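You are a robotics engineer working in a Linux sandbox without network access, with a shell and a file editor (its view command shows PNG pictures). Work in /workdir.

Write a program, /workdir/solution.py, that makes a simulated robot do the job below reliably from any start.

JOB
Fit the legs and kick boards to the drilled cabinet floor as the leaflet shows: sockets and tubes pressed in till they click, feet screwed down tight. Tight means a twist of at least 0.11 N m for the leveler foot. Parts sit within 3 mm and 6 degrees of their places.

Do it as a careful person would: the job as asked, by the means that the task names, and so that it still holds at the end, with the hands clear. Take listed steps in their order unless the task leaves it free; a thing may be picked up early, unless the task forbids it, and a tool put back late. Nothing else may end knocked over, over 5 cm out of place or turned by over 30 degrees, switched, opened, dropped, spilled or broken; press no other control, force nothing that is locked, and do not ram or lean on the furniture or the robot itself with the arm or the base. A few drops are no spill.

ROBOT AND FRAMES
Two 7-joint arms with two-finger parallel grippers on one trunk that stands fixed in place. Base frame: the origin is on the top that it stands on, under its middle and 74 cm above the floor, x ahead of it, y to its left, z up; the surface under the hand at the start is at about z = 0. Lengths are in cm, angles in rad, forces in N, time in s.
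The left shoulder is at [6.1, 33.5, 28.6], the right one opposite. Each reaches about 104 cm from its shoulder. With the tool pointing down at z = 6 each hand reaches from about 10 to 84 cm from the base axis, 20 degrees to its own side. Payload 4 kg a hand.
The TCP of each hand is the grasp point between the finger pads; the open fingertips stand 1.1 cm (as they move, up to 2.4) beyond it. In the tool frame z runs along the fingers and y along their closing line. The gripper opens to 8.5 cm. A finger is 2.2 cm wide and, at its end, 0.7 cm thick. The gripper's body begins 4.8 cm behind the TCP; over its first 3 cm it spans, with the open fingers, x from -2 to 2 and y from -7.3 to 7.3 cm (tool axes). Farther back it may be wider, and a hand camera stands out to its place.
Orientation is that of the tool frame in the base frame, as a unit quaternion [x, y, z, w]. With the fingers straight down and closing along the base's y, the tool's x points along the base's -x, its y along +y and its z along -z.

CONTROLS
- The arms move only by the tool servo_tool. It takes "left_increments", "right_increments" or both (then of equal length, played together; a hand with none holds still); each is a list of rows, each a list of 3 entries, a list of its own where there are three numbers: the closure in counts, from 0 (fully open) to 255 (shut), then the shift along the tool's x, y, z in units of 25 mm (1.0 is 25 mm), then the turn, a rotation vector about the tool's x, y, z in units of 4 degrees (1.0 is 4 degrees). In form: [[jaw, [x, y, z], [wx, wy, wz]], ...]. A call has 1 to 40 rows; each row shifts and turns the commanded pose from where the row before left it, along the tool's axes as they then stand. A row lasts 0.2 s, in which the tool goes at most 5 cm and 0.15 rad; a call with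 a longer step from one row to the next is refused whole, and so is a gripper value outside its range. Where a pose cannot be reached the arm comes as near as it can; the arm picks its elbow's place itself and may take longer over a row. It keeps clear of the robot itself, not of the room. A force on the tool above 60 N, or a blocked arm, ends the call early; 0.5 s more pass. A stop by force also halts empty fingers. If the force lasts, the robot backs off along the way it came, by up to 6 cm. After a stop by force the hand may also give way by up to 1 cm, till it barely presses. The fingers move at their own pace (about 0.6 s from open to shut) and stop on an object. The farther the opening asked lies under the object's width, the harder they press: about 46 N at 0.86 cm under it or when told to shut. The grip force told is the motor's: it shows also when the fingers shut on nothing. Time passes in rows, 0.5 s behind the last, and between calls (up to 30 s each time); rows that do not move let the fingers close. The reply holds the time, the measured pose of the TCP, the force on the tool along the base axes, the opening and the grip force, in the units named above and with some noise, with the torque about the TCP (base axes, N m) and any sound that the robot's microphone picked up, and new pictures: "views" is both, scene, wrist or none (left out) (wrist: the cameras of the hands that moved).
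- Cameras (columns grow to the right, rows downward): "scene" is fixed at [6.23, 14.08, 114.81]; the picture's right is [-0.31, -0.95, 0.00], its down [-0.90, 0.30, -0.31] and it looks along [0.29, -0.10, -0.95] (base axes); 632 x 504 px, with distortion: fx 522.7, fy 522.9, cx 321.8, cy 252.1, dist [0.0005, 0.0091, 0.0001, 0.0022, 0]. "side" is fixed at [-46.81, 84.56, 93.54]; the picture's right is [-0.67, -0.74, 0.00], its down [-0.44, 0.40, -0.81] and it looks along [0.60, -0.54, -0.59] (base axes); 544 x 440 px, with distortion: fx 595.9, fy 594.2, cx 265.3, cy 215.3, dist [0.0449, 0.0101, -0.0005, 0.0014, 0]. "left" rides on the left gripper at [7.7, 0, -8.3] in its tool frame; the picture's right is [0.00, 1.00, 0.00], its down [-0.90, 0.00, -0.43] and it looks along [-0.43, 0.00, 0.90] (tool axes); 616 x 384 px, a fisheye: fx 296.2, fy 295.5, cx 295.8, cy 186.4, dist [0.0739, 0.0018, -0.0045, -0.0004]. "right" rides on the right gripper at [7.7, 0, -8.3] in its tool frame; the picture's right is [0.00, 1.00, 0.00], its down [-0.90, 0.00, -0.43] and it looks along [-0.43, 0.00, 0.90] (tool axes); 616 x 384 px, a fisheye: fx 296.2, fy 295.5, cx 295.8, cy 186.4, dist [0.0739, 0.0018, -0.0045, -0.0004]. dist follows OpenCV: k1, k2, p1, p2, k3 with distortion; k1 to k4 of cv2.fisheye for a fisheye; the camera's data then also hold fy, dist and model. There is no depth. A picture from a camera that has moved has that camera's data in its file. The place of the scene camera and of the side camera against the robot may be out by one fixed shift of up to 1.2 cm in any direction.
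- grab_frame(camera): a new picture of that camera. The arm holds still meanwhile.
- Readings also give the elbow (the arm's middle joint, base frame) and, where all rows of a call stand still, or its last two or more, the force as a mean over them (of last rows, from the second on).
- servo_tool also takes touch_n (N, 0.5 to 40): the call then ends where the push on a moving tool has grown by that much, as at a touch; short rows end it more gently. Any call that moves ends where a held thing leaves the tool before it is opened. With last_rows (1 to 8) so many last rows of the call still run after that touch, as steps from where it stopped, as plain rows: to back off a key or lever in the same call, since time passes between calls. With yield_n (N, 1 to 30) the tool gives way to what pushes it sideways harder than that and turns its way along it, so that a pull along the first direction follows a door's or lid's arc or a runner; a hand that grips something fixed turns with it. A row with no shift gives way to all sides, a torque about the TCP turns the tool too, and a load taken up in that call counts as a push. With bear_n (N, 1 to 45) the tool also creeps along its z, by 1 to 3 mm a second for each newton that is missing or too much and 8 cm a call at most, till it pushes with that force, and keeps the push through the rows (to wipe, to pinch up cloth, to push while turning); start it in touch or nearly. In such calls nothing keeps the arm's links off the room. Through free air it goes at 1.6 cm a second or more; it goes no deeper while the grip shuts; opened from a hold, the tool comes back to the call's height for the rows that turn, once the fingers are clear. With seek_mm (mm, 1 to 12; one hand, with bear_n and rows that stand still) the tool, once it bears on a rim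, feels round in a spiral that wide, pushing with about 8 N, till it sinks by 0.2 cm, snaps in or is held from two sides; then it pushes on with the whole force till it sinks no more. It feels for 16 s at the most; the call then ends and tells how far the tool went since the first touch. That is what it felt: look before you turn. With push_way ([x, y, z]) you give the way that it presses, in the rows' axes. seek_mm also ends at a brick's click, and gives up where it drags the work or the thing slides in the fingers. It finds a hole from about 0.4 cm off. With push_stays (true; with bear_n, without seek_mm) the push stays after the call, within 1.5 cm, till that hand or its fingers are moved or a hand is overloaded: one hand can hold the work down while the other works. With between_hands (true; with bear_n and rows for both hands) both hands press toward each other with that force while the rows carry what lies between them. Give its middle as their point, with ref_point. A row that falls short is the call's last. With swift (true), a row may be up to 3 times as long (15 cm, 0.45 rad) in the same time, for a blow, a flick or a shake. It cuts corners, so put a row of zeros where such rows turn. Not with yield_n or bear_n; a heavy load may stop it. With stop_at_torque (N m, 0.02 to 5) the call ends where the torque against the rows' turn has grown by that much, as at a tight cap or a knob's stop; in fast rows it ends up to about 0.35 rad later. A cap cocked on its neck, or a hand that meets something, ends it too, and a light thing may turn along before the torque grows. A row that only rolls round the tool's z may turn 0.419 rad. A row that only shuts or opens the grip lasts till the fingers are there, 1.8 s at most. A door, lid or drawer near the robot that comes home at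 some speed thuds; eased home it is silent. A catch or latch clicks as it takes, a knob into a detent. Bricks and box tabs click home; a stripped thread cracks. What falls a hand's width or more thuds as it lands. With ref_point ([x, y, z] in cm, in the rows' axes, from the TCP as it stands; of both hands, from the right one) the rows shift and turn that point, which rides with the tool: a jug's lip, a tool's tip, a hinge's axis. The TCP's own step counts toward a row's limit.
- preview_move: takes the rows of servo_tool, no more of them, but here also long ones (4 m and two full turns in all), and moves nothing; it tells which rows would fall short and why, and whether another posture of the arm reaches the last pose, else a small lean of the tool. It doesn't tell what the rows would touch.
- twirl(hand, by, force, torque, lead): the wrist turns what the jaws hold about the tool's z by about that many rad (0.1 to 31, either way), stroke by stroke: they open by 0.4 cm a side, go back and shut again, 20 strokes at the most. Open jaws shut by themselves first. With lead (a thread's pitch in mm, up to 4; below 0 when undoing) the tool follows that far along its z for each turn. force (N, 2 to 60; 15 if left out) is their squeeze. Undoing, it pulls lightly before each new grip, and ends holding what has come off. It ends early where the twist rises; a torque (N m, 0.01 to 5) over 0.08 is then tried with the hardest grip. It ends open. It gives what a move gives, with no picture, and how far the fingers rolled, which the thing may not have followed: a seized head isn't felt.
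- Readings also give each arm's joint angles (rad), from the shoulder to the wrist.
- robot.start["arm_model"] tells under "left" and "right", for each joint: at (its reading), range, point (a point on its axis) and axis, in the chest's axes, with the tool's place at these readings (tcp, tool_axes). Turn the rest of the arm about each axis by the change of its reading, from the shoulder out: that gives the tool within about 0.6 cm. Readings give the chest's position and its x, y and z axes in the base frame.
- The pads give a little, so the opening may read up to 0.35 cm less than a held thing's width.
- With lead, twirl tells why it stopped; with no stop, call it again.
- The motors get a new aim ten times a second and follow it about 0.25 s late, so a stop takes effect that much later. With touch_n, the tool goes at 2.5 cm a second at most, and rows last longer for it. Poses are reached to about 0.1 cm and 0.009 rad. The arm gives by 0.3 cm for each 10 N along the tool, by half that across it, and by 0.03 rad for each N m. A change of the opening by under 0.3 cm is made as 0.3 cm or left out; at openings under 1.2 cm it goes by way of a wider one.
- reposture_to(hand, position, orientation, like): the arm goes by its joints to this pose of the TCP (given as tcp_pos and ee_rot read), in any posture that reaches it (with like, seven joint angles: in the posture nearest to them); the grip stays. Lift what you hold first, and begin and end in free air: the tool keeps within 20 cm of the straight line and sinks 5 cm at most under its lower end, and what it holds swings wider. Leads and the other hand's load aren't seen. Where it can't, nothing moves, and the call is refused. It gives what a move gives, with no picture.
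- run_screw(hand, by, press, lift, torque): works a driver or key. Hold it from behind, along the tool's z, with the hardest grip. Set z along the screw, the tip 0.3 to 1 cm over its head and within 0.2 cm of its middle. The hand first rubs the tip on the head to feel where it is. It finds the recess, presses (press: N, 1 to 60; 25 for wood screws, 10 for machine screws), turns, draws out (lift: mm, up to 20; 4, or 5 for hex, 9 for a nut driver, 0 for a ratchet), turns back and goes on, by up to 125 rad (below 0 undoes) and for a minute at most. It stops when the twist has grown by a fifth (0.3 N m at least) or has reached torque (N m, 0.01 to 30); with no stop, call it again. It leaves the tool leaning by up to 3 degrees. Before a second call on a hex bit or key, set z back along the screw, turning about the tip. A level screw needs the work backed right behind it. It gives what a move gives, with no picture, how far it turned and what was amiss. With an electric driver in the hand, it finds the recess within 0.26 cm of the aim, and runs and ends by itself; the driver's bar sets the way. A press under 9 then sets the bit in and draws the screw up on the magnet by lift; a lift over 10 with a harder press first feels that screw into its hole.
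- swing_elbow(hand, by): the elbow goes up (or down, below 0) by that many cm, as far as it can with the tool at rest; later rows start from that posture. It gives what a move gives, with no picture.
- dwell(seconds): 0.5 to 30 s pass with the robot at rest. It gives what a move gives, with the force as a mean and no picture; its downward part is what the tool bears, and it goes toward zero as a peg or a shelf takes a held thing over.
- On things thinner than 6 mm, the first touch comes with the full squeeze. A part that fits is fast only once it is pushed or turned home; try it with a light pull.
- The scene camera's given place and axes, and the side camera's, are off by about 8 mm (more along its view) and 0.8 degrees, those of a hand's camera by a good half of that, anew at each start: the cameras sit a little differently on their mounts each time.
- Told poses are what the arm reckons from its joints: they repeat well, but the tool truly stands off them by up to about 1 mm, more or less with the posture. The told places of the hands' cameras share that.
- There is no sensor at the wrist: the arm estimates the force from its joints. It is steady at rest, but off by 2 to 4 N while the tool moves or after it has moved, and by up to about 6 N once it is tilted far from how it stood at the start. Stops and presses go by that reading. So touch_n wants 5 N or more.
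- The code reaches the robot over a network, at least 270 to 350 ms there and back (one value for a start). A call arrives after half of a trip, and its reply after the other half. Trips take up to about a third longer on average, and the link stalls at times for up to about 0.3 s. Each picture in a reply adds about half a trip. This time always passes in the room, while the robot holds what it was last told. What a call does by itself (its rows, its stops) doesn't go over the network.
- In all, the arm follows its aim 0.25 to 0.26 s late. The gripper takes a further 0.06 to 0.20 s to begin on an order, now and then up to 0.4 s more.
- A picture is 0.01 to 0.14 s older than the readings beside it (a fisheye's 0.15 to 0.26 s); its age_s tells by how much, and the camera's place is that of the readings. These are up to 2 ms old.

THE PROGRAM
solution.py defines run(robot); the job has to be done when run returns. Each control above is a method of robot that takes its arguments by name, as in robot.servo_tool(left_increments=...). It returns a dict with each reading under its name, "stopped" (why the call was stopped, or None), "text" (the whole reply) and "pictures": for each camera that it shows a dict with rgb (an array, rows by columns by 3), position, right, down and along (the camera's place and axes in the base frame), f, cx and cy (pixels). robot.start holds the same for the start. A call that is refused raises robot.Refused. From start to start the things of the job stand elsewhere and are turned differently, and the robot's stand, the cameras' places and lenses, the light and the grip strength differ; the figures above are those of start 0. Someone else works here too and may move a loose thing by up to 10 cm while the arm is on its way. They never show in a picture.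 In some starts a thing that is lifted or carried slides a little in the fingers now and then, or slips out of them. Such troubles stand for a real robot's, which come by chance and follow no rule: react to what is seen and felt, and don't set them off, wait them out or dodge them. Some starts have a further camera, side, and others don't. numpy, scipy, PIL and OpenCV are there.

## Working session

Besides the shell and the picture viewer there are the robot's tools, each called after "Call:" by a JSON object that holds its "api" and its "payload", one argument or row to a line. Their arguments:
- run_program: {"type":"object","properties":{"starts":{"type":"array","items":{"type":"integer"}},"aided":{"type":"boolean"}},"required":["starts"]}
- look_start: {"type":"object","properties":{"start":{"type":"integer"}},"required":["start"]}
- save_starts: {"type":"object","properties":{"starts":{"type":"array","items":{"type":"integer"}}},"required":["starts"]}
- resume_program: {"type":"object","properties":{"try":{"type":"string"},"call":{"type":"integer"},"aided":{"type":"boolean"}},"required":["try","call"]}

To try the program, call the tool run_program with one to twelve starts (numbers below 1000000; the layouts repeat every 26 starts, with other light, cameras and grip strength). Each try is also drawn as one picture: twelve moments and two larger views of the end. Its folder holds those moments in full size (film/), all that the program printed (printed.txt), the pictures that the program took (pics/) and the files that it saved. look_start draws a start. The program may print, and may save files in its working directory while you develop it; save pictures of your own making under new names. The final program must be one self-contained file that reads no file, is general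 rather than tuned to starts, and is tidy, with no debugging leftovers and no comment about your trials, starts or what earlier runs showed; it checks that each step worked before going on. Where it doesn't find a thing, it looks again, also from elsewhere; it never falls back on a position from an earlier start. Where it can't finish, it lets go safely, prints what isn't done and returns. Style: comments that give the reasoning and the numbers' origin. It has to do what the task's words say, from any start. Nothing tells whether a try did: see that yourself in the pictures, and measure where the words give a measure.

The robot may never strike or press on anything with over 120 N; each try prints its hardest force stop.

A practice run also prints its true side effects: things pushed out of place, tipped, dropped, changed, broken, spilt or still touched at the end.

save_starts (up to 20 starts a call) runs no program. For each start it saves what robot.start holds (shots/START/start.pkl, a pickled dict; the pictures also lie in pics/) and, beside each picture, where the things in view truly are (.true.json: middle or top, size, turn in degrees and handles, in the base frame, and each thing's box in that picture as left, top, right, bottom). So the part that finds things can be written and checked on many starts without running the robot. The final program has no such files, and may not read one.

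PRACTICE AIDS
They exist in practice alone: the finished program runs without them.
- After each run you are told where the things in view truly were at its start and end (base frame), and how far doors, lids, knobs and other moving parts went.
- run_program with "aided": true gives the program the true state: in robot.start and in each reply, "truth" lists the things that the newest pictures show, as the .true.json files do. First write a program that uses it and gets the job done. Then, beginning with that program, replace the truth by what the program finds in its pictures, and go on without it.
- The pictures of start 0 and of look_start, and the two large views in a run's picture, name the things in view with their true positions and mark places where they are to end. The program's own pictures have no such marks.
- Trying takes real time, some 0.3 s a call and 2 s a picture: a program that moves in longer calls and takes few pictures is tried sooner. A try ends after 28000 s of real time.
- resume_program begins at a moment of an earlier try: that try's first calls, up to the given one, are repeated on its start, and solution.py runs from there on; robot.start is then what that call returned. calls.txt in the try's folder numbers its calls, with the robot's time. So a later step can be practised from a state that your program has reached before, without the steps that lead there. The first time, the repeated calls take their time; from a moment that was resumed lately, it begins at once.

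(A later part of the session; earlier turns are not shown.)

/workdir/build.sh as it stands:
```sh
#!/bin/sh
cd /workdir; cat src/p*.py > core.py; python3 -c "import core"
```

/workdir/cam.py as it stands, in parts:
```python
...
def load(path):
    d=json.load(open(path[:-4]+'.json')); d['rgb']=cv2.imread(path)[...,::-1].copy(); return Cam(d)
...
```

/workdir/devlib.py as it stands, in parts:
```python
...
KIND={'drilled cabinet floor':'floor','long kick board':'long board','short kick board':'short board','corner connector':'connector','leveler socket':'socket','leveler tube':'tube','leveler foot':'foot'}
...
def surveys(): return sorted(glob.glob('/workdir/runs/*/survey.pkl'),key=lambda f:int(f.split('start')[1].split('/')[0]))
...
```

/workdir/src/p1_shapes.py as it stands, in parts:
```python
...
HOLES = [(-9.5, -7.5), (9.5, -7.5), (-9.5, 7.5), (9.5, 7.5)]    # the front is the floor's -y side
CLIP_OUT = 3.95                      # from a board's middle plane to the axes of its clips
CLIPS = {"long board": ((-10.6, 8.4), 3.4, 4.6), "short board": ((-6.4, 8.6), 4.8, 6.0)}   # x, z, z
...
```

```bash
cd /workdir && cat src/p2_arm.py src/p3_vision.py
```

```text
# ======================================================================== the robot's geometry

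FULL_OPENING = 8.5
DOWN = turn(Y, math.pi)              # fingers down, the camera on the side of -x
# The hand camera in the tool frame: x to the picture's right, y down it, z along the view.
CAMERA = shift([7.7, 0, -8.3]) @ turn(Y, -math.asin(0.43)) @ turn(Z, math.pi / 2)


def tip_reach(opening):
    """How far the fingertips stand beyond the TCP: they swing on 5.67 cm links (fitted to touches)."""
    return math.sqrt(5.67 ** 2 - (max(opening, 1.1) / 2 - 0.55) ** 2) - 3.2


def pad_balls(opening):
    """The finger pads (2.2 x 0.7 x 3.8 cm) in the tool frame, as rows of x, y, z, radius."""
    y, tip = opening / 2, tip_reach(opening)
    one = [(x, y + 0.35, tip - back, 0.35) for x in (-0.75, 0, 0.75) for back in (0.35, 1.1, 2.0, 3.0)]
    one += [(x, y + out, tip, 0) for x in (-1.1, 1.1) for out in (0, 0.7)]
    return np.vstack([one, np.multiply(one, [1, -1, 1, 1])])


def body_balls(opening):
    """The rest of the hand likewise: links, palm, hand camera and the wrist's sensor housing."""
    y, tip = opening / 2, tip_reach(opening)
    knuckle, root = np.array([y + 2.2, tip - 5.0]), np.array([5.2 + y / 4, -8.4])
    hinge, pivot = np.array([y + 0.7, tip - 4.6]), np.array([1.3, -7.6])
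    one = [(0, y + 0.65, tip - 2.6, 0.7)]
    one += [(x, y + 1.1, tip - 3.8, 0.9) for x in (-0.5, 0.5)]
    one += [(x, *(knuckle + s * (root - knuckle)), 1.1) for x in (-0.5, 0.5) for s in (0, 0.35, 0.7, 1)]
    one += [(x, *(hinge + s * (pivot - hinge)), 1.0) for x in (-1, 1) for s in (0, 0.4, 0.8)]
    one += [(0, 2.0, -8.6, 2.6), (0, 4.2, -8.8, 1.7), (6.2, 2.8, -18.2, 2.2)]
    middle = [(0, 0, -10.8, 4.0), (0, 0, -14, 4.2), (5, 0, -11.5, 1.8), (8.2, 0, -9.4, 3.0),
              (6.2, 0, -18.2, 2.4)]
    return np.vstack([one, np.multiply(one, [1, -1, 1, 1]), middle])


class Chain:
    """One arm's kinematics, from the model that the robot tells."""

    def __init__(self, start, side):
        model, chest = start["arm_model"][side], np.array(start["chest position"])
        self.limits = np.array(model["range"])
        self.axes, self.points = unit(np.array(model["axis"])), np.array(model["point"]) + chest
        self.tool = shift(np.array(model["tcp"]) + chest)
        self.tool[:3, :3] = Rotation.from_matrix(np.transpose(model["tool_axes"])).as_matrix()
        # Refer all to zero readings, where the arm stands straight up with axes along z and y.
        self.tool, self.points, self.axes = self.forward(-np.array(model["at"]))
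        self.signs = np.sign(self.axes.sum(1))

    def forward(self, q):
        """The tool's pose, and a point and the axis of each joint."""
        q = np.asarray(q, float)
        link = np.tile(np.eye(4), q.shape[:-1] + (1, 1))
        points, axes = [], []
        for i, (point, axis) in enumerate(zip(self.points, self.axes)):
            points.append(link[..., :3, :3] @ point + place(link))
            axes.append(link[..., :3, :3] @ axis)
            link = link @ turn(axis, q[..., i])
            link[..., :3, 3] = points[-1] - link[..., :3, :3] @ point
        return link @ self.tool, np.stack(points, -2), np.stack(axes, -2)

    def follow(self, q, pose, steps=3):
        """Joints for a nearby pose by the least change, as the robot's servo finds them."""
        for _ in range(steps):
            tool, points, axes = self.forward(q)
            lever = np.cross(axes, place(tool)[..., None, :] - points)
            rows = np.concatenate([lever / 30, axes], -1)      # 30 cm count as much as 1 rad
            off = pose[..., :3, :3] @ np.swapaxes(tool[..., :3, :3], -1, -2)
            spin = (off - np.swapaxes(off, -1, -2))[..., [2, 0, 1], [1, 2, 0]] / 2
            error = np.concatenate([(place(pose) - place(tool)) / 30, spin], -1)[..., None]
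            q = q + (rows @ np.linalg.solve(np.swapaxes(rows, -1, -2) @ rows + 1e-3 * np.eye(6), error))[..., 0]
        return q

    def postures(self, poses):
        """Joints (n x 14 x 7) for n tool poses: seven leans of the elbow, the wrist bent either way.

        The closed form is that of a ball shoulder and a ball wrist; NaN where there is none.
        """
        upper, fore = self.points[3, 2] - self.points[1, 2], self.points[5, 2] - self.points[3, 2]
        shoulder = np.array([*self.points[0, :2], self.points[1, 2]])
        aside = self.points[2, 1] - self.points[0, 1], self.points[4, 1] - self.points[2, 1]
        wrist = (place(poses) - (self.tool[2, 3] - self.points[5, 2]) * poses[:, :3, 2] - shoulder)[:, None]
        q3 = np.array([0, -0.5, 0.5, -1.0, 1.0, -1.5, 1.5]) + 0 * wrist[..., 0]
        sideways = 0.0
        with np.errstate(invalid="ignore"):
            for _ in range(3):      # the links' small side offsets, by iteration
                square = (wrist ** 2).sum(-1) - aside[1] ** 2 - 2 * aside[0] * sideways + aside[0] ** 2
                q4 = np.arccos((square - upper ** 2 - fore ** 2) / (2 * upper * fore)) + 0 * q3
                sideways = fore * np.sin(q4) * np.sin(q3) + aside[1] * np.cos(q3) + aside[0]
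            ahead = fore * np.sin(q4) * np.cos(q3) - aside[1] * np.sin(q3)
            out = np.sqrt(wrist[..., 0] ** 2 + wrist[..., 1] ** 2 - sideways ** 2)
            q1 = np.arctan2(wrist[..., 1], wrist[..., 0]) - np.arctan2(sideways, out)
            q2 = np.arctan2(out, wrist[..., 2]) - np.arctan2(ahead, upper + fore * np.cos(q4))
            arm = turn(Z, q1) @ turn(Y, q2) @ turn(Z, q3) @ turn(Y, q4)
            rest = np.swapaxes(arm[..., :3, :3], -1, -2) @ poses[:, None, :3, :3] @ self.tool[:3, :3].T
            q5, q6 = np.arctan2(rest[..., 1, 2], rest[..., 0, 2]), np.arccos(rest[..., 2, 2])
            q7 = np.arctan2(rest[..., 2, 1], -rest[..., 2, 0])
            q = np.concatenate([np.stack([q1, q2, q3, q4, q5, q6, q7], -1),
                                np.stack([q1, q2, q3, q4, q5 + math.pi, -q6, q7 + math.pi], -1)], 1)
            return (q * self.signs + math.pi) % (2 * math.pi) - math.pi

    def room(self, q):
        """How far the joint nearest to its end is from it."""
        return np.minimum(q - self.limits[:, 0], self.limits[:, 1] - q).min(-1)

    # Balls along the links, as shares of the way from one joint's point to another's.
    LINKS = np.array([(1, 3, 0, 7.0), (1, 3, 0.2, 6.3), (1, 3, 0.4, 5.3), (1, 3, 0.6, 5.3), (1, 3, 0.8, 6.3),
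                      (3, 5, 0, 7.0), (3, 5, 0.22, 5.8), (3, 5, 0.44, 4.6), (3, 5, 0.63, 4.6),
                      (3, 5, 0.82, 5.2), (5, 6, 0, 5.8), (5, 6, 0.3, 5.0), (5, 6, 0.58, 4.3),
                      (5, 6, 0.82, 4.3)])

    def link_balls(self, q):
        """Middles and radii of the balls that cover the arm from the shoulder to the hand."""
        points = self.forward(q)[1]
        a, b = points[..., self.LINKS[:, 0].astype(int), :], points[..., self.LINKS[:, 1].astype(int), :]
        return a + self.LINKS[:, 2:3] * (b - a), self.LINKS[:, 3]



# ======================================================================== pictures

# Ranges of warmth, greenness and lightness against the table's, as measured on the things: all that is
# grey, black or white lies 0.5 below the table in warmth, the blue label 1.1.
GREY = ((-0.75, -0.27), (-1, 0.03))
TINTS = {"socket": (*GREY, (-9, 0.0)), "foot": (*GREY, (-1.3, 0.15)), "tube": (*GREY, (-0.5, 0.8)),
         "connector": (*GREY, (-0.1, 9)), "floor": ((-9, -0.27), (-1, 0.03), (0.1, 9)),
         "label": ((-9, -0.75), (-1, 1), (-0.8, 9)), "leaflet": ((-9, -0.22), (-1, 1), (-0.5, 9)),
         "racks": ((-0.25, 9), (0.025, 1), (0.05, 9)),
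         **{board: ((-9, -0.25), (0.05, 1), (-9, 9)) for board in BOARDS}}

CELL = 0.5
CELLS = np.stack(np.meshgrid(np.arange(-25, 90, CELL), np.arange(-130, 90, CELL), indexing="ij"), -1)


class View:
    """A hand camera's picture, with the robot as it stood then."""

    def __init__(self, picture, arm, arms):
        self.arm, self.rgb = arm, picture["rgb"].astype(np.float32)
        self.told = shift(picture["position"])
        self.told[:3, :3] = Rotation.from_matrix(
            np.transpose([picture["right"], picture["down"], picture["along"]])).as_matrix()
        self.focal = np.array([picture["f"], picture["fy"]])
        self.centre, self.bend = np.array([picture["cx"], picture["cy"]]), np.array(picture["dist"])
        # How far off the robot is in each pixel; the own finger pads are drawn exactly.
        self.depth = np.full(self.rgb.shape[:2], 999, np.float32)
        self.depth[-28:] = 0                     # the palm
        y, tip = arm.width / 2, tip_reach(arm.width)
        self.pads = [box(-1.2, 1.2, s * (y - 0.08), s * (y + 0.85), tip - 4.2, tip + 0.1).moved(arm.tool)
                     for s in (-1, 1)]
        for other in arms:
            middles, radii = other.balls()
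            for middle, radius in zip(middles, radii):
                if other is not arm or radius > 0.5:
                    self.paint_ball(middle, radius + (0.15 if radius < 3 else 0.5))
        for solid in POST + COLUMNS["left"] + COLUMNS["right"]:
            for piece in solid.pieces():
                self.paint(self.depth, piece.grown(0.3))
        # Colours are logarithms of ratios, which shadows hardly change, and are taken against the
        # table's: that is the commonest warm colour in the middle of the bench.
        red, green, blue = np.moveaxis(np.log(cv2.GaussianBlur(self.rgb, (0, 0), 0.8) + 8), 2, 0)
        colours = np.dstack([red - blue, green - (red + blue) / 2, (red + green + blue) / 3])
        pixels = self.pixels(np.dstack([CELLS, 0 * CELLS[..., 0]])[length(CELLS - [30, 0]) < 45])[None, ::3]
        bench = self.sample(colours, pixels)[0][self.sample(self.depth, pixels)[0] == 999]
        bench = bench[bench[:, 0] > 0.2]
        colours -= np.median(bench, 0) if len(bench) > 20 else (0.5, 0, 4.5)
        self.warm, self.green, light = np.moveaxis(colours, 2, 0)
        bare = (self.warm > -0.15).astype(np.float32)
        self.light = light - cv2.blur(light * bare, (91, 91)) / (cv2.blur(bare, (91, 91)) + 0.1)

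    @property
    def pose(self):
        return self.told @ self.arm.mount

    def pixels(self, points):
        """Where points show, by OpenCV's fisheye model."""
        local = (points - place(self.pose)) @ self.pose[:3, :3]
        out = np.maximum(np.hypot(local[..., 0], local[..., 1]), 1e-9)
        angle = np.minimum(np.arctan2(out, local[..., 2]), 1.5)
        bent = angle * np.polyval([*self.bend[::-1], 1], angle ** 2)
        return local[..., :2] * (bent / out)[..., None] * self.focal + self.centre

    def sample(self, image, pixels, outside=0.0):
        """The image's values at pixels (n x m x 2)."""
        return cv2.remap(image, pixels.astype(np.float32), None, cv2.INTER_LINEAR,
                         borderValue=(outside,) * 4)

    def tint(self, kind):
        """How well each pixel has the kind's colour, from 0 to 1."""
        match = 1.0
        for image, (low, high), soft in zip((self.warm, self.green, self.light), TINTS[kind], (0.15, 0.04, 0.3)):
            match = match * np.clip(0.5 + np.minimum(image - low, high - image) / soft, 0, 1)
        return match

    def paint_outline(self, depth, points, distance):
        pixels = self.pixels(points)
        if ((points - place(self.pose)) @ self.pose[:3, 2]).min() > 0:
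            layer = np.full_like(depth, 999)
            cv2.fillConvexPoly(layer, cv2.convexHull(np.round(pixels).astype(np.int32)), float(distance))
            np.minimum(depth, layer, out=depth)

    def paint(self, depth, solid):
        """Enter a solid in a map of depths, at the distance of its middle."""
        self.paint_outline(depth, solid.corners(), length(place(solid.pose) - place(self.pose)))

    def paint_ball(self, middle, radius):
        ray = middle - place(self.pose)
        distance = length(ray)
        if distance > 1.1 * radius:
            across = unit(np.cross(ray, self.pose[:3, 0] + 0.01))
            around = np.arange(12)[:, None] * math.pi / 6
            ring = np.cos(around) * across + np.sin(around) * np.cross(unit(ray), across)
            self.paint_outline(self.depth, middle + ring * radius / math.sqrt(1 - (radius / distance) ** 2),
                               distance - radius)

    def shows(self, points, solids):
        """Which points are in the picture and hidden neither by the robot nor by the solids."""
        eye, pixels = place(self.pose), self.pixels(points)
        seen = self.sample(self.depth, np.round(pixels)[None])[0] > length(points - eye)
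        seen &= (pixels > 2).all(1) & (pixels < np.array(self.depth.shape[::-1]) - 3).all(1)
        middle = points.mean(0)
        spread, ray = length(points - middle).max(), middle - eye
        for solid in solids + self.pads:
            offset = place(solid.pose) - eye
            aside = offset - np.clip(offset @ ray / (ray @ ray), 0, 1) * ray
            if seen.any() and length(aside) < spread + length(solid.half):
                seen &= ~solid.hides(eye, points)
        return seen


# ---------------------------------------------------------------- coarse search by colour

def evidence(kind, views, known, heights):
    """For each height a map over the table: the share of the views that show the kind's colour there."""
    total, weight = np.zeros((2, len(heights), *CELLS.shape[:2]), np.float32)
    for view in views:
        depth, tint = view.depth.copy(), view.tint(kind)
        for solid in view.pads + [piece for solid in known for piece in solid.pieces()]:
            view.paint(depth, solid)
        for i, z in enumerate(heights):
            points = np.dstack([CELLS, np.full(CELLS.shape[:2], z)])
            pixels, distance = view.pixels(points), length(points - place(view.pose))
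            # Near views count more; what is known is neither a find nor the bare table.
            sharp = (view.sample(depth, np.round(pixels)) > distance + 3) * (45 / distance) ** 3
            total[i] += sharp * view.sample(tint, pixels)
            weight[i] += sharp
    return total / (weight + 0.1)


def guesses(kind, rest, yaws, views, known, count):
    """The likeliest poses of a kind in one way of resting: its colour inside, none just around it."""
    solids = Thing(kind, rest).solids()
    corners = np.vstack([solid.corners() for solid in solids])
    top, reach = corners[:, 2].max(), int((length(corners[:, :2]).max() + 2) / CELL)
    heights = {"connector": [top - 0.3], "leaflet": [0.1]}.get(
        kind, [top - 1] if top < 5 else [2.5, top - 0.5])
    maps = evidence(kind, views, known, heights)
    steps = np.arange(-reach, reach + 1) * CELL
    best, best_yaw = np.full((2, *CELLS.shape[:2]), -9.0)
    for yaw in yaws:
        score = 0
        for z, chart in zip(heights, maps):
            points = carry(turn(Z, -yaw), np.stack(np.meshgrid(steps, steps, z, indexing="ij"), -1).reshape(-1, 3))
            distance = np.min([solid.distance(points) for solid in solids], 0).reshape(len(steps), -1)
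            inside, around = distance < 0, (distance > 0.8) & (distance < 2)
            score = score + cv2.filter2D(chart, -1, inside / inside.sum() - 0.6 * around / around.sum())
        best_yaw[score > best] = yaw
        best = np.maximum(best, score)
    poses = []
    for _ in range(count):
        cell = np.unravel_index(best.argmax(), best.shape)
        if best[cell] < 0.2 * len(heights):
            break
        poses.append(flat(*CELLS[cell], best_yaw[cell]) @ rest)
        best[length(CELLS - CELLS[cell]) < max(3, 0.4 * reach * CELL)] = -9
    return poses


# ---------------------------------------------------------------- exact poses from edges

# Circles that show as edges besides those of the solids.
MARKS = {"floor": [cylinder(0.72, FLOOR_TOP, FLOOR_TOP, x, y) for x, y in HOLES],
         **{kind: [cylinder(radius, z, z)] for kind, (radius, z) in BORES.items()}}


@functools.cache
def creases(kind):
    """Points on a kind's fixed edges, and the edges' directions."""
    points, ways = [], []
    for solid in SHAPES[kind] + MARKS.get(kind, []):
        if solid.round:
            around = np.arange(24) * math.pi / 12
            ring = np.c_[np.cos(around), np.sin(around), 0 * around]
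            for z in {-solid.half[2], solid.half[2]}:
                points.append(carry(solid.pose, ring * solid.half[0] + z * Z))
                ways.append(np.cross(Z, ring) @ solid.pose[:3, :3].T)
            continue
        for axis, a, b in itertools.product(range(3), (-1, 1), (-1, 1)):
            # The connector's long sides mirror the table and are faint; its ends tell more.
            count = min(round(4 * math.sqrt(solid.half[axis])), 3 if kind == "connector" else 99)
            along = (np.arange(count) + 0.5) / count * 2 - 1
            local = np.roll(np.c_[along, a + 0 * along, b + 0 * along], axis, 1)
            points.append(carry(solid.pose, local * solid.half))
            ways.append(np.tile(solid.pose[:3, axis], (count, 1)))
    points, ways = np.vstack(points), np.vstack(ways)
    if kind == "connector":         # where two of its solids join flush there is no edge
        first = np.roll(ways, 1, 1)
        filled = sum(np.min([solid.distance(points + 0.03 * (a * first + b * np.cross(ways, first)))
                             for solid in SHAPES[kind]], 0) < 0 for a in (-1, 1) for b in (-1, 1))
        return points[filled % 2 == 1], ways[filled % 2 == 1]
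    return points, ways


def outline(thing, eye):
    """The creases of a thing, and the lines where its cylinders turn away from the eye."""
    points, ways = creases(thing.kind)
    points, ways = [carry(thing.pose, points)], [ways @ thing.pose[:3, :3].T]
    for solid in thing.solids():
        x, y, _ = carry(inv(solid.pose), [eye])[0]
        radius, count = solid.half[0], int(solid.half[2] * 3)
        if solid.round and count and math.hypot(x, y) > radius:
            for sign in (-1, 1):
                angle = math.atan2(y, x) + sign * math.acos(radius / math.hypot(x, y))
                along = ((np.arange(count) + 0.5) / count * 2 - 1) * solid.half[2]
                points.append(carry(solid.pose, along[:, None] * Z + radius * turn(Z, angle)[:3, 0]))
                ways.append(np.tile(solid.pose[:3, 2], (count, 1)))
    return np.vstack(points), np.vstack(ways)


Edges = namedtuple("Edges", "points pull miss strength")


def edges(thing, view, solids, reach):
    """Look for the thing's edges up to `reach` pixels from where they should show.

    Gives the points, the pixels that each moves across its edge per cm of shift (pull), the pixels
    by which the edge was found off (miss), and how clear it is, from 0 to 1.
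    """
    points, ways = outline(thing, place(view.pose))
    seen = view.shows(points, solids + [solid.grown(-0.04) for solid in thing.solids()])
    points, ways = points[seen], ways[seen]
    if not len(points):
        return Edges(points, points, np.zeros(0), np.zeros(0))
    pixels = view.pixels(points)
    slope = (view.pixels(points[:, None] + 0.01 * np.eye(3)) - pixels[:, None]) / 0.01
    along = unit(np.einsum("ni,nij->nj", ways, slope))
    across = along[:, ::-1] * [-1, 1]
    steps = np.arange(-2 * reach - 4, 2 * reach + 5) / 2
    line = pixels[:, None] + steps[:, None] * across[:, None]
    colours = np.mean([view.sample(view.rgb, line + k * along[:, None]) for k in (-1, 0, 1)], 0)
    step = length(colours[:, 3:] - colours[:, :-3])
    contrast = step / ((colours[:, 3:] + colours[:, :-3]).mean(2) / 2 + 25)
    steps = (steps[3:] + steps[:-3])[1:-1] / 2
    before, here, after = step[:, :-2], step[:, 1:-1], step[:, 2:]
    clear = np.clip(contrast[:, 1:-1] / 0.2 - 0.25, 0, 1) * ((here >= before) & (here > after))
    rows = np.arange(len(points))
    best = ((clear + 0.5 * contrast[:, 1:-1] * (clear > 0)) * np.exp(-(steps / reach) ** 2)).argmax(1)
    before, here, after = before[rows, best], here[rows, best], after[rows, best]
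    miss = steps[best] + np.clip(0.25 * (after - before) / np.maximum(2 * here - before - after, 1e-6), -0.5, 0.5)
    return Edges(points, np.einsum("nij,nj->ni", slope, across), miss, clear[rows, best])


def levers(found, frame):
    """Pixels of miss per unit of shift and of turn along the axes of a frame."""
    return np.c_[found.pull @ frame[:3, :3], np.cross(found.points - place(frame), found.pull) @ frame[:3, :3]]


def fit(thing, views, solids, spread, frame=None, reach=6, mounts=()):
    """Move a thing onto its edges in the views, and with it the camera mounts of the arms given.

    `spread` is how far it may be off in shift and turn along the frame's axes (the base's, about its
    middle, if none is given). Gives the share of its edges that then show where they should.
    """
    frame = shift(thing.middle()) if frame is None else frame
    start, starts = thing.pose, [arm.mount for arm in mounts]
    spread = np.concatenate([spread] + [[0.6] * 3 + [0.012] * 3] * len(mounts)) + 1e-6
    change = np.zeros(len(spread))
    for reach in [max(2, round(reach * share)) for share in (1, 1, 0.7, 0.5, 0.35, 0.2, 0.2)]:
        rows, misses, weights = [], [], []
        for view in views:
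            found = edges(thing, view, solids, reach)
            rows.append(np.hstack([levers(found, frame)]
                                  + [-levers(found, view.pose) * (arm is view.arm) for arm in mounts]))
            misses.append(found.miss)
            weights.append(found.strength)
        rows, misses, weights = np.vstack(rows), np.concatenate(misses), np.concatenate(weights)
        step = np.zeros(len(spread))
        for _ in range(4):          # least squares in which far edges lose their say
            weighed = rows.T * weights / (1 + ((misses - rows @ step) / (0.3 * reach)) ** 2) ** 2
            step = np.linalg.solve(weighed @ rows + np.diag(spread ** -2.0), weighed @ misses - change / spread ** 2)
        change += step
        thing.pose = frame @ twist(change[:6]) @ inv(frame) @ start
        for i, arm in enumerate(mounts):
            arm.mount = starts[i] @ twist(change[6 * i + 6:6 * i + 12])
    return support(thing, views, solids)


def support(thing, views, solids):
    """The share of a thing's edges that show within about a pixel of their places."""
    found = [edges(thing, view, solids, 2) for view in views]
    return (sum((f.strength * np.exp(-(f.miss / 1.2) ** 2)).sum() for f in found)
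            / (sum(len(f.miss) for f in found) + 5))
```

```bash
cd /workdir && cat src/p4_motion.py collect.py devlib.py
```

```text
# ======================================================================== moving an arm

class Setback(Exception):
    """A step went otherwise than planned; the job looks again and tries anew."""


STILL = [0.0, 0.0, 0.0]
ELBOW_ROOM = 0.12                    # joints are planned this far from their ends
WAY_GAP = 2.5                        # free moves keep this far from all that is known


class Arm:
    """One arm: its readings, its moves, and the ways that it can take between solids."""

    def __init__(self, robot, side):
        self.robot, self.side, self.chain = robot, side, Chain(robot.start, side)
        self.mount = np.eye(4)       # the camera's true pose in the frame of its told one
        self.opening = FULL_OPENING  # as last asked for
        self.load = None             # the thing in the fingers ...
        self.hold = None             # ... and its pose in the tool frame
        self.dice = np.random.default_rng(0)
        self.read(robot.start)
        self.aim = self.tool

    # ---------------------------------------------------------------- calls to the robot

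    def read(self, reply):
        self.tool = shift(reply[f"{self.side}_tcp_pos"])
        self.tool[:3, :3] = Rotation.from_quat(reply[f"{self.side}_ee_rot"]).as_matrix()
        self.q = np.array(reply[f"{self.side}_joint angles"])
        self.force = np.array(reply[f"{self.side}_contact_force"])
        self.torque = np.array(reply[f"{self.side}_wrist_torque"])
        self.width = reply[f"{self.side}_gripper_width"]
        self.stopped, self.text = reply.get("stopped"), reply.get("text", "")
        if self.load:
            self.load.pose = self.tool @ self.hold

    def call(self, control, aim, **arguments):
        """Run a control that is meant to end at the aim.

        Rows add to the commanded pose, which the tool follows to 0.1 cm; after a stop or a push
        the robot goes on from where the tool stands.
        """
        try:
            self.read(getattr(self.robot, control)(**arguments))
        except self.robot.Refused as refusal:
            raise Setback(f"the {self.side} arm refuses a move: {refusal}") from None
        distance, angle = apart(aim, self.tool)
        self.aim = aim if not self.stopped and distance < 0.25 and angle < 0.02 else self.tool

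    def rows(self, steps, **options):
        """Play steps (poses, each in the frame of the one before) with the opening last asked for."""
        jaw = round(255 * (1 - self.opening / FULL_OPENING))
        for first in range(0, len(steps), 40):
            aim, rows = self.aim, []
            for step in steps[first:first + 40]:
                aim = aim @ step
                rows.append([jaw, (place(step) / 2.5).tolist(),
                             (Rotation.from_matrix(step[:3, :3]).as_rotvec() / (4 * DEG)).tolist()])
            self.call("servo_tool", aim, **{f"{self.side}_increments": rows}, **options)
            if self.stopped:
                break

    def line(self, goal, pace=2.5, **options):
        """Go straight to a pose, by `pace` cm a row; true if nothing stopped the tool."""
        distance, angle = apart(self.aim, goal)
        count = max(1, math.ceil(distance / pace), math.ceil(angle / 0.12))
        poses = [between(self.aim, goal, i / count) for i in range(count + 1)]
        self.rows([inv(a) @ b for a, b in zip(poses, poses[1:])], **options)
        return not self.stopped

    def fingers(self, opening):
        self.opening = opening
        self.rows([np.eye(4)])

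    def repose(self, q):
        """Go by the joints; the robot wants the tool near the straight line, so long ways are halved."""
        way = place(self.chain.forward(np.linspace(self.q, q, 15))[0])
        along = unit(way[-1] - way[0])
        aside = way - way[0] - np.clip((way - way[0]) @ along, 0, length(way[-1] - way[0]))[:, None] * along
        if length(aside).max() > 16 or way[:, 2].min() < min(way[0, 2], way[-1, 2]) - 3.5:
            self.repose((self.q + q) / 2)
            self.repose(q)
            return
        goal = self.chain.forward(q)[0]
        self.call("reposture_to", goal, hand=self.side, position=place(goal).tolist(),
                  orientation=Rotation.from_matrix(goal[:3, :3]).as_quat().tolist(), like=q.tolist())
        if self.stopped:
            raise Setback(f"the {self.side} arm was stopped on its way: {self.stopped}")

    # ---------------------------------------------------------------- room for the arm

    def hand_balls(self, opening=None):
        opening = self.width if opening is None else opening
        return np.vstack([pad_balls(opening), body_balls(opening)])

    def balls(self):
        """Middles and radii of the balls that cover the whole arm as it stands."""
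        (links, radii), hand = self.chain.link_balls(self.q), self.hand_balls()
        return np.vstack([links, carry(self.tool, hand[:, :3])]), np.concatenate([radii, hand[:, 3]])

    def solids(self):
        """The arm as an obstacle to the other one."""
        middles, radii = self.balls()
        tip = place(self.tool @ shift([0, 0, -3]))
        return [Solid(shift(middle), np.full(3, radius), True)
                for middle, radius in [*zip(middles[radii > 2.9], radii[radii > 2.9]), (tip, 7.5)]]

    def link_gaps(self, q, solids):
        """The links' gap from the solids, the table and, from the elbow on, the arm's own column."""
        middles, radii = self.chain.link_balls(q)
        return np.minimum.reduce([gaps(middles[:, 2:], radii[2:], solids),
                                  gaps(middles[:, 5:], radii[5:], COLUMNS[self.side]),
                                  (middles[..., 2] - radii).min(1)])

    def hand_gaps(self, tools, hand, solids):
        """The gap of balls that ride with the tool from the solids, the table and the arm's column."""
        middles = carry(tools, hand[:, :3])
        return np.minimum(gaps(middles, hand[:, 3], solids + COLUMNS[self.side] + [self.shoulder()]),
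                          (middles[..., 2] - hand[:, 3]).min(1))

    def shoulder(self):
        return Solid(shift([*self.chain.points[0, :2], 30]), np.array([7.0, 7.0, 7.0]), True)

    def postures(self, tools, solids, start=None):
        """For each tool pose the best joints and their cost (infinite where there are none).

        Dear are: a long way from `start`, a joint near its end, a straight wrist or elbow (where
        the joints race), a leaning elbow, and links close to something.
        """
        q = self.chain.postures(tools)
        with np.errstate(invalid="ignore"):
            room, bend = self.chain.room(q), np.minimum(np.abs(q[..., 5]), q[..., 3])
            cost = (0.4 * np.abs(q - (self.q if start is None else start)).max(-1) + 0.3 * np.abs(q[..., 2])
                    + 3 * np.maximum(0.4 - room, 0) + 4 * np.maximum(0.6 - bend, 0))
            cost = np.where((room > ELBOW_ROOM) & (bend > 0.25), cost, np.inf)
        some = np.isfinite(cost)
        if some.any():
            gap = self.link_gaps(q[some], solids)
            cost[some] += np.where(gap > 1.0, 0.5 * (3 - gap), np.inf)
        rows, best = np.arange(len(q)), cost.argmin(1)
        return q[rows, best], cost[rows, best]

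    def track(self, q, goal, solids):
        """The joints after a straight move of the tool from posture q, or None if it is not to be made."""
        start = self.chain.forward(q)[0]
        distance, angle = apart(start, goal)
        way = [q]
        for share in np.linspace(0, 1, 2 + int(distance / 2 + angle / 0.1))[1:]:
            way.append(self.chain.follow(way[-1], between(start, goal, share)))
        way = np.array(way)
        if (apart(self.chain.forward(way[-1])[0], goal)[0] < 0.05 and self.chain.room(way).min() > 0.05
                and np.abs(np.diff(way, axis=0)).max() < 0.35 and self.link_gaps(way, solids).min() > 0.5):
            return way[-1]
        return None

    def route(self, goal, solids):
        """Corners of a free way through joint space from here to the goal posture, or None.

        The corners are drawn from the two ends lifted straight up and from random postures between
        them; the shortest chain is checked leg by leg until one is free.
        """
        hand = self.hand_balls()
        if self.load:
            hand = np.vstack([hand, np.c_[carry(self.hold, balls(self.load.kind)),
                                          np.zeros(len(balls(self.load.kind)))]])

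        def gap(q):
            tools = self.chain.forward(q)[0]
            lowest = (carry(tools, hand[:, :3])[..., 2] - hand[:, 3]).min(1)
            return np.minimum(self.link_gaps(q, solids), self.hand_gaps(tools, hand, solids)), lowest

        nodes = [self.q, goal]
        for q in (self.q, goal):
            for _ in range(4):
                q = self.chain.follow(q, shift([0, 0, 6]) @ self.chain.forward(q)[0], 5)
                nodes.append(q)
        share = self.dice.random((60, 1))
        nodes += list(nodes[4] + share * (nodes[8] - nodes[4]) + self.dice.normal(0, 0.35, (60, 7)))
        nodes = np.array(nodes)
        clear, lowest = gap(nodes)
        # Ends that are near something excuse a way as near; low flat things are flown over in any case.
        least, floor = min(WAY_GAP, *(clear[:2] - 0.3)), min(10, *(lowest[:2] - 1))
        good = (clear > least) & (lowest > floor) & (self.chain.room(nodes) > 0.05)
        good[:2] = True
        nodes = nodes[good]
        cost = np.abs(nodes[:, None] - nodes).max(-1) + 0.4           # a halt costs as much as 0.4 rad
        checked = set()
        for _ in range(150):
            total, before = dijkstra(cost, indices=1, return_predecessors=True)
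            if not np.isfinite(total[0]):
                break
            way = [0]
            while way[-1] != 1:
                way.append(before[way[-1]])
            for a, b in zip(way, way[1:]):
                if (a, b) not in checked:
                    clear, lowest = gap(np.linspace(nodes[a], nodes[b], int(cost[a, b] / 0.03)))
                    if clear.min() < least or lowest.min() < floor:
                        cost[a, b] = cost[b, a] = np.inf
                        break
                    checked.add((a, b))
            else:
                return nodes[way[1:]]
        return None

    def travel(self, goal, solids):
        """Take a free way to the goal posture."""
        way = self.route(goal, solids)
        if way is None:
            raise Setback(f"the {self.side} arm finds no free way")
        for q in way:
            self.repose(q)
import sys; sys.path.insert(0,'/workdir')
from core import *
import pickle
def camera_at(x,y,z,head,tilt):
    return flat(x,y,head,z)@turn(Y,-tilt)@turn(X,math.pi)@turn(Z,math.pi/2)
def run(robot):
    arms={s:Arm(robot,s) for s in ('left','right')}
    other={'left':'right','right':'left'}
    slab=[box(-60,120,-120,120,0,29)]
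    truth={}
    def note(r):
        for t in r.get('truth',[]): truth[(t['name'],tuple(t['centre']))]=t
    note(robot.start)
    def solids(a,low=None): return POST+COLUMNS[other[a.side]]+arms[other[a.side]].solids()+(slab if low is None else low)
    data=[]
    def snap(a,tag):
        r=robot.grab_frame(camera=a.side); note(r)
        p=dict(r['pictures'][a.side])
        data.append(dict(tag=tag,side=a.side,picture=p,q={s:b.q for s,b in arms.items()},tool={s:b.tool for s,b in arms.items()},width={s:b.width for s,b in arms.items()}))
    def go(a,tools,sol,linksol=None):
        q,c=a.postures(np.array(tools),linksol or sol)
        c=c+np.where(a.hand_gaps(np.array(tools),a.hand_balls(),sol)>2,0,np.inf)+0.05*np.arange(len(c))
        i=c.argmin()
        if not np.isfinite(c[i]): print('no posture'); return False
        t0=a.robot_t if hasattr(a,'robot_t') else 0
        w=a.route(q[i],sol)
        if w is None: print('no route'); return False
        for x in w: a.repose(x)
        d,an=apart(a.aim,a.tool)
        if len(w)>1: print(a.side,len(w),a.text.split('\n')[0][:60],'q err',np.abs(a.q-q[i]).max().round(3),'err',(place(a.tool)-place(tools[i])).round(2),round(an/DEG,2))
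        return True
    for a in arms.values():
        back=unit(a.chain.points[0]*[1,1,0]-place(a.tool)*[1,1,0])
        a.line(shift(6*back+[0,0,max(0,35-a.tool[2,3])])@a.tool,4)
        pass
    # the slab must not count for the links near the shoulder
    slab=[box(22,120,-120,120,0,29)]
    def park(a):
        sg=1 if a.side=='left' else -1
        q=np.array([sg*0.9,-0.1,0,1.55,0,1.6,0])*a.chain.signs
        a.travel(q,solids(a,known))
    known=None
    park(arms['left'])
    for s,sg in (('right',-1),('left',1)):
        a=arms[s]
        for x,y,h in [(27,54,150),(38,42,10),(42,12,-30),(16,12,-110)]:
            if go(a,[camera_at(x,sg*y,45,sg*(h+dh)*DEG,t*DEG)@inv(CAMERA) for t in (0,10) for dh in (0,-20,20)],solids(a)): snap(a,'survey')
        f=[t for t in truth.values() if 'floor' in t['name']][0]
        c=np.array(f['centre']); b=math.atan2(c[1]-sg*33.5,c[0]-6)
        for dh in (-75,0,75):
            T=[]
            for e in (0,15,-15,30,-30):
                h=b+(dh+e)*DEG
                T.append(camera_at(c[0],c[1],1.8,h,0)@shift([0,3,-40])@inv(CAMERA))
            if go(a,T,solids(a,[box(22,120,-120,120,0,26)])): snap(a,'calib')
        known=[box(22,120,-120,120,0,26)]
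        if s=='right': park(a)
    pickle.dump(dict(data=data,truth=list(truth.values()),start={k:v for k,v in robot.start.items() if k!='pictures'}),open('survey.pkl','wb'))
# development only: fake robot start + logging wrapper
import pickle, numpy as np
class FakeRobot:
    class Refused(Exception): pass
    def __init__(s,i): s.start=pickle.load(open(f'/workdir/shots/{i}/start.pkl','rb'))
import glob, math
import core
from core import *
KIND={'drilled cabinet floor':'floor','long kick board':'long board','short kick board':'short board','corner connector':'connector','leveler socket':'socket','leveler tube':'tube','leveler foot':'foot'}
def true_thing(t):
    k=KIND[t['name']]; c=np.array(t['centre']); yaw=t['yaw']*DEG
    if k=='floor': p=flat(c[0],c[1],yaw)
    elif k in BOARDS: p=flat(c[0],c[1],yaw,c[2]-4.5)@shift([0,-2.35,0])
    elif k=='connector': p=flat(c[0],c[1],yaw,c[2]-4.5)@shift([-.4,-.4,0])
    elif k=='tube' and t['tilt']>60: p=flat(c[0],c[1],yaw,c[2])@turn(Y,math.pi/2)@shift([0,0,-4.55])
    else: p=shift(c-[0,0,height(k)/2])
    th=Thing(k,p); th.true=t; return th
class Stub:
    class Refused(Exception): pass
def surveys(): return sorted(glob.glob('/workdir/runs/*/survey.pkl'),key=lambda f:int(f.split('start')[1].split('/')[0]))
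def load_survey(f):
    if isinstance(f,int): f=glob.glob(f'/workdir/runs/*_start{f}/survey.pkl')[0]
    D=pickle.load(open(f,'rb')); r=Stub(); r.start=D['start']
    arms={s:Arm(r,s) for s in ('left','right')}; views=[]
    for d in D['data']:
        for s,a in arms.items(): a.q,a.tool,a.width=d['q'][s],d['tool'][s],d['width'][s]
        v=View(d['picture'],arms[d['side']],arms.values()); v.tag=d['tag']; views.append(v)
    tr=[]
    for t in D['truth']:
        if t['name'] in KIND and not any(u.true['name']==t['name'] and length(np.subtract(u.true['centre'],t['centre']))<1 for u in tr): tr.append(true_thing(t))
    return arms,views,tr
def grid(ims,cols,out='/workdir/v/a.png',sc=1):
    ims=[cv2.resize(np.clip(i,0,255).astype(np.uint8),None,fx=sc,fy=sc,interpolation=cv2.INTER_AREA if sc<1 else cv2.INTER_CUBIC) for i in ims]
    ims=[np.dstack([i]*3) if i.ndim==2 else i for i in ims]
    H=max(i.shape[0] for i in ims);W=max(i.shape[1] for i in ims)
    ims=[cv2.copyMakeBorder(i,0,H-i.shape[0],0,W-i.shape[1],0) for i in ims]
    while len(ims)%cols: ims.append(ims[0]*0)
    cv2.imwrite(out,np.vstack([np.hstack(ims[i:i+cols]) for i in range(0,len(ims),cols)])[...,::-1])
def draw(view,things,solids=(),zoom=None,size=60,sc=4,reach=2):
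    """picture (crop round zoom point) with model edges in green and found edges in red"""
    im=view.rgb
    if zoom is not None:
        c=view.pixels(np.asarray(zoom,float)); x0,y0=int(c[0])-size,int(c[1])-size
        im=cv2.warpAffine(im,np.float32([[sc,0,-(x0-.5)*sc-.5],[0,sc,-(y0-.5)*sc-.5]]),(2*size*sc,2*size*sc),flags=cv2.INTER_CUBIC)
    else: x0=y0=0; im=cv2.resize(im,None,fx=sc,fy=sc,interpolation=cv2.INTER_CUBIC)
    im=np.ascontiguousarray(255*(np.clip(im,0,255)/255)**0.7).astype(np.uint8)
    for t in things:
        f=edges(t,view,list(solids),reach)
        for p,m,s in zip(view.pixels(f.points),f.miss,f.strength):
            u=(p-[x0,y0]+.5)*sc-.5
            cv2.circle(im,(int(round(u[0])),int(round(u[1]))),1,(0,255,0) if s>.3 and abs(m)<.8 else (255,255,0) if s>.3 else (255,0,0),-1)
    return im
def calibrated(f):
    arms,views,tr=load_survey(f)
    T=[t for t in tr if t.kind=='floor'][0]; fl=Thing('floor',T.pose)
    for r in (14,5): fit(fl,views,[],[2,2,0,0,0,.1],reach=r,mounts=list(arms.values()))
    return arms,views,tr,fl
np.set_printoptions(precision=2,suppress=True,linewidth=170)
```

```bash
cd /workdir; ls runs; ls start0/pics
```

```text
003_start0
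004_start0
006_start0
007_start4
008_start0
008_start8
009_start105
009_start106
009_start107
009_start108
009_start109
009_start110
009_start111
009_start112
009_start113
009_start114
009_start115
009_start116
010_start117
010_start118
010_start119
010_start120
010_start121
010_start122
010_start123
010_start124
010_start125
010_start126
010_start127
010_start128
000_left.json
000_left.png
000_right.json
000_right.png
000_scene.json
000_scene.png
000_side.json
000_side.png
```

View /workdir/start0/pics/000_scene.png

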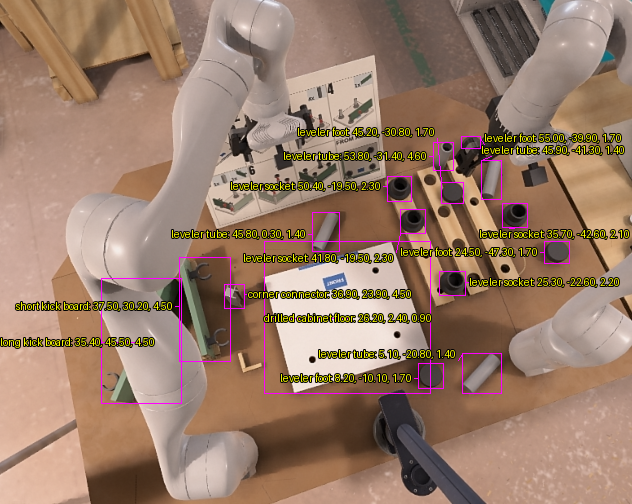

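```bash
cd /workdir && sed -i 's/^CLIP_OUT = 3.95 /CLIP_OUT = 3.9  /' src/p1_shapes.py && ./build.sh && cat > /tmp/a.py <<'E'
from devlib import *
import collections
for f in surveys():
    D=pickle.load(open(f,'rb'))
    seen={}
    for t in D['truth']:
        if t['name'] in KIND: seen[(t['name'],tuple(np.round(t['centre'],0)))]=t
    n=int(f.split('start')[1].split('/')[0])
    out=collections.defaultdict(list)
    for t in seen.values(): out[KIND[t['name']]].append((t['centre'][2],round(t.get('tilt',0))))
    print(n,n%26,{k:v for k,v in out.items() if k in('socket','foot','tube')})
print(t, set(t['name'] for f in surveys() for t in pickle.load(open(f,'rb'))['truth']))
E
python3 /tmp/a.py
```

```text
0 0 {'socket': [(2.2, 4), (2.1, 0), (2.3, 0), (2.3, 0)], 'tube': [(1.4, 90), (1.4, 90), (1.4, 90), (4.6, 0)], 'foot': [(1.7, 0), (1.7, 4), (1.7, 0), (1.7, 0)]}
8 8 {'socket': [(2.1, 0), (2.1, 0), (2.3, 0), (2.3, 0)], 'tube': [(1.4, 90), (4.6, 0), (1.4, 90), (1.4, 90)], 'foot': [(1.7, 4), (1.7, 0), (1.7, 0), (1.7, 5)]}
105 1 {'socket': [(2.1, 0), (2.3, 0), (2.3, 0), (2.3, 0)], 'tube': [(1.4, 90), (1.4, 90), (1.4, 90), (1.4, 90)], 'foot': [(1.7, 0), (1.7, 0), (1.7, 0), (1.8, 5)]}
106 2 {'socket': [(2.1, 0), (2.1, 0), (2.3, 0), (2.1, 0)], 'tube': [(1.4, 90), (1.4, 90), (4.6, 0), (1.4, 90)], 'foot': [(1.7, 0), (1.7, 5), (1.7, 0), (1.8, 6)]}
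107 3 {'socket': [(2.3, 0), (2.1, 0), (2.1, 29), (2.1, 0)], 'tube': [(1.4, 90), (1.4, 90), (4.6, 0), (1.4, 90)], 'foot': [(1.7, 5), (1.9, 0), (1.7, 0), (1.9, 0)]}
108 4 {'socket': [(2.1, 0), (2.1, 0), (2.1, 0), (2.1, 5)], 'tube': [(1.4, 90), (1.4, 90), (1.4, 90), (1.4, 90)], 'foot': [(1.7, 0), (1.9, 0), (1.9, 0), (1.7, 0)]}
109 5 {'socket': [(2.1, 0), (2.3, 0), (2.1, 29), (2.3, 0)], 'tube': [(1.4, 90), (1.4, 90), (4.6, 0), (1.4, 90)], 'foot': [(1.7, 0), (1.7, 0), (1.7, 0), (1.8, 6)]}
110 6 {'socket': [(2.1, 0), (2.3, 0), (2.3, 0), (2.1, 29)], 'tube': [(1.4, 90), (1.4, 90), (1.4, 90), (4.6, 0)], 'foot': [(1.7, 0), (1.9, 0), (1.7, 0), (1.7, 0)]}
111 7 {'socket': [(2.1, 0), (2.3, 0), (2.3, 0), (2.3, 0)], 'tube': [(1.4, 90), (4.6, 0), (1.4, 90), (4.6, 0)], 'foot': [(1.7, 0), (1.7, 4), (1.7, 0), (1.9, 0)]}
112 8 {'socket': [(2.1, 0), (2.1, 0), (2.3, 0), (2.3, 0)], 'tube': [(1.4, 90), (4.6, 0), (1.4, 90), (1.4, 90)], 'foot': [(1.7, 4), (1.7, 0), (1.7, 0), (1.7, 5)]}
113 9 {'socket': [(2.3, 0), (2.1, 0), (2.3, 0), (2.3, 0)], 'tube': [(4.6, 0), (1.4, 90), (1.4, 90), (4.6, 0)], 'foot': [(1.7, 0), (1.7, 0), (1.7, 5), (1.7, 0)]}
114 10 {'socket': [(2.1, 0), (2.3, 0), (2.2, 6), (2.3, 0)], 'tube': [(1.4, 90), (1.4, 90), (1.4, 90), (1.4, 90)], 'foot': [(1.7, 0), (1.7, 0), (1.7, 0), (1.7, 5)]}
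115 11 {'socket': [(2.2, 6), (2.1, 0), (2.3, 0), (2.3, 0)], 'tube': [(1.4, 90), (1.4, 90), (1.4, 90), (1.4, 90)], 'foot': [(1.7, 0), (1.7, 0), (1.7, 5), (1.7, 0)]}
116 12 {'socket': [(2.1, 29), (2.1, 0), (2.3, 0), (2.3, 0)], 'tube': [(4.6, 0), (1.4, 90), (1.4, 90), (4.6, 0)], 'foot': [(1.7, 0), (1.8, 6), (1.7, 0), (1.7, 0)]}
117 13 {'socket': [(2.1, 0), (2.1, 0), (2.3, 0), (2.3, 0)], 'tube': [(1.4, 90), (1.4, 90), (1.4, 90), (1.4, 90)], 'foot': [(1.7, 0), (1.7, 0), (1.7, 0), (1.7, 0)]}
118 14 {'socket': [(2.1, 0), (2.3, 0), (2.3, 0), (2.3, 0)], 'tube': [(1.4, 90), (1.4, 90), (1.4, 90), (1.4, 90)], 'foot': [(1.7, 0), (1.7, 0), (1.7, 0), (1.9, 0)]}
119 15 {'socket': [(2.1, 5), (2.1, 0), (2.3, 0), (2.3, 0)], 'tube': [(1.4, 90), (1.4, 90), (1.4, 90), (4.6, 0)], 'foot': [(1.9, 0), (1.9, 0), (1.7, 4), (1.7, 0)]}
120 16 {'socket': [(2.1, 0), (2.3, 0), (2.3, 0), (2.3, 0)], 'tube': [(1.4, 90), (1.4, 90), (1.5, 89), (1.4, 90)], 'foot': [(1.7, 4), (1.7, 0), (1.7, 0), (1.7, 0)]}
121 17 {'socket': [(2.1, 0), (2.1, 0), (2.3, 0), (2.1, 29)], 'tube': [(1.4, 90), (1.4, 90), (1.4, 90), (4.6, 0)], 'foot': [(1.7, 0), (1.8, 6), (1.7, 4), (1.7, 0)]}
122 18 {'socket': [(2.1, 4), (2.3, 0), (2.3, 0), (2.3, 0)], 'tube': [(1.4, 90), (1.4, 90), (1.4, 90), (1.4, 90)], 'foot': [(1.9, 0), (1.7, 0), (1.7, 0), (1.7, 5)]}
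123 19 {'socket': [(2.1, 0), (2.2, 4), (2.1, 0), (2.3, 0)], 'tube': [(1.4, 90), (1.4, 90), (4.6, 0), (1.4, 90)], 'foot': [(1.7, 0), (1.7, 0), (1.9, 0), (1.7, 3)]}
124 20 {'socket': [(2.3, 0), (2.3, 0), (2.3, 0), (2.3, 0)], 'tube': [(1.4, 90), (1.4, 90), (1.4, 90), (4.6, 0)], 'foot': [(1.7, 0), (1.7, 4), (1.7, 0), (1.7, 0)]}
125 21 {'socket': [(2.1, 0), (2.1, 0), (2.3, 0), (2.3, 0)], 'tube': [(1.4, 90), (1.4, 90), (1.4, 90), (1.4, 90)], 'foot': [(1.7, 0), (1.8, 6), (1.7, 0), (1.8, 6)]}
126 22 {'socket': [(2.1, 0), (2.3, 0), (2.1, 29), (2.1, 0)], 'tube': [(1.4, 90), (4.6, 0), (1.4, 90), (1.4, 90)], 'foot': [(1.7, 0), (1.7, 0), (1.9, 0), (1.7, 0)]}
127 23 {'socket': [(2.1, 0), (2.1, 0), (2.1, 0), (2.3, 0)], 'tube': [(1.4, 90), (1.4, 90), (1.4, 90), (1.4, 90)], 'foot': [(1.7, 0), (1.8, 6), (1.7, 4), (1.7, 1)]}
128 24 {'socket': [(2.1, 0), (2.1, 0), (2.3, 0), (2.3, 0)], 'tube': [(1.4, 90), (1.4, 90), (4.6, 0), (1.4, 90)], 'foot': [(1.7, 0), (1.7, 0), (1.7, 0), (1.7, 4)]}
{'name': 'leveler foot', 'centre': [42.6, -25.8, 1.7], 'size': [4.8, 4.8, 3.4], 'yaw': -68.0, 'tilt': 4, 'foot_top_z': [-0.2, 3.6]} {'corner connector', 'short kick board', 'leveler socket', 'leveler tube', 'leveler foot', 'long kick board', 'drilled cabinet floor'}
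```

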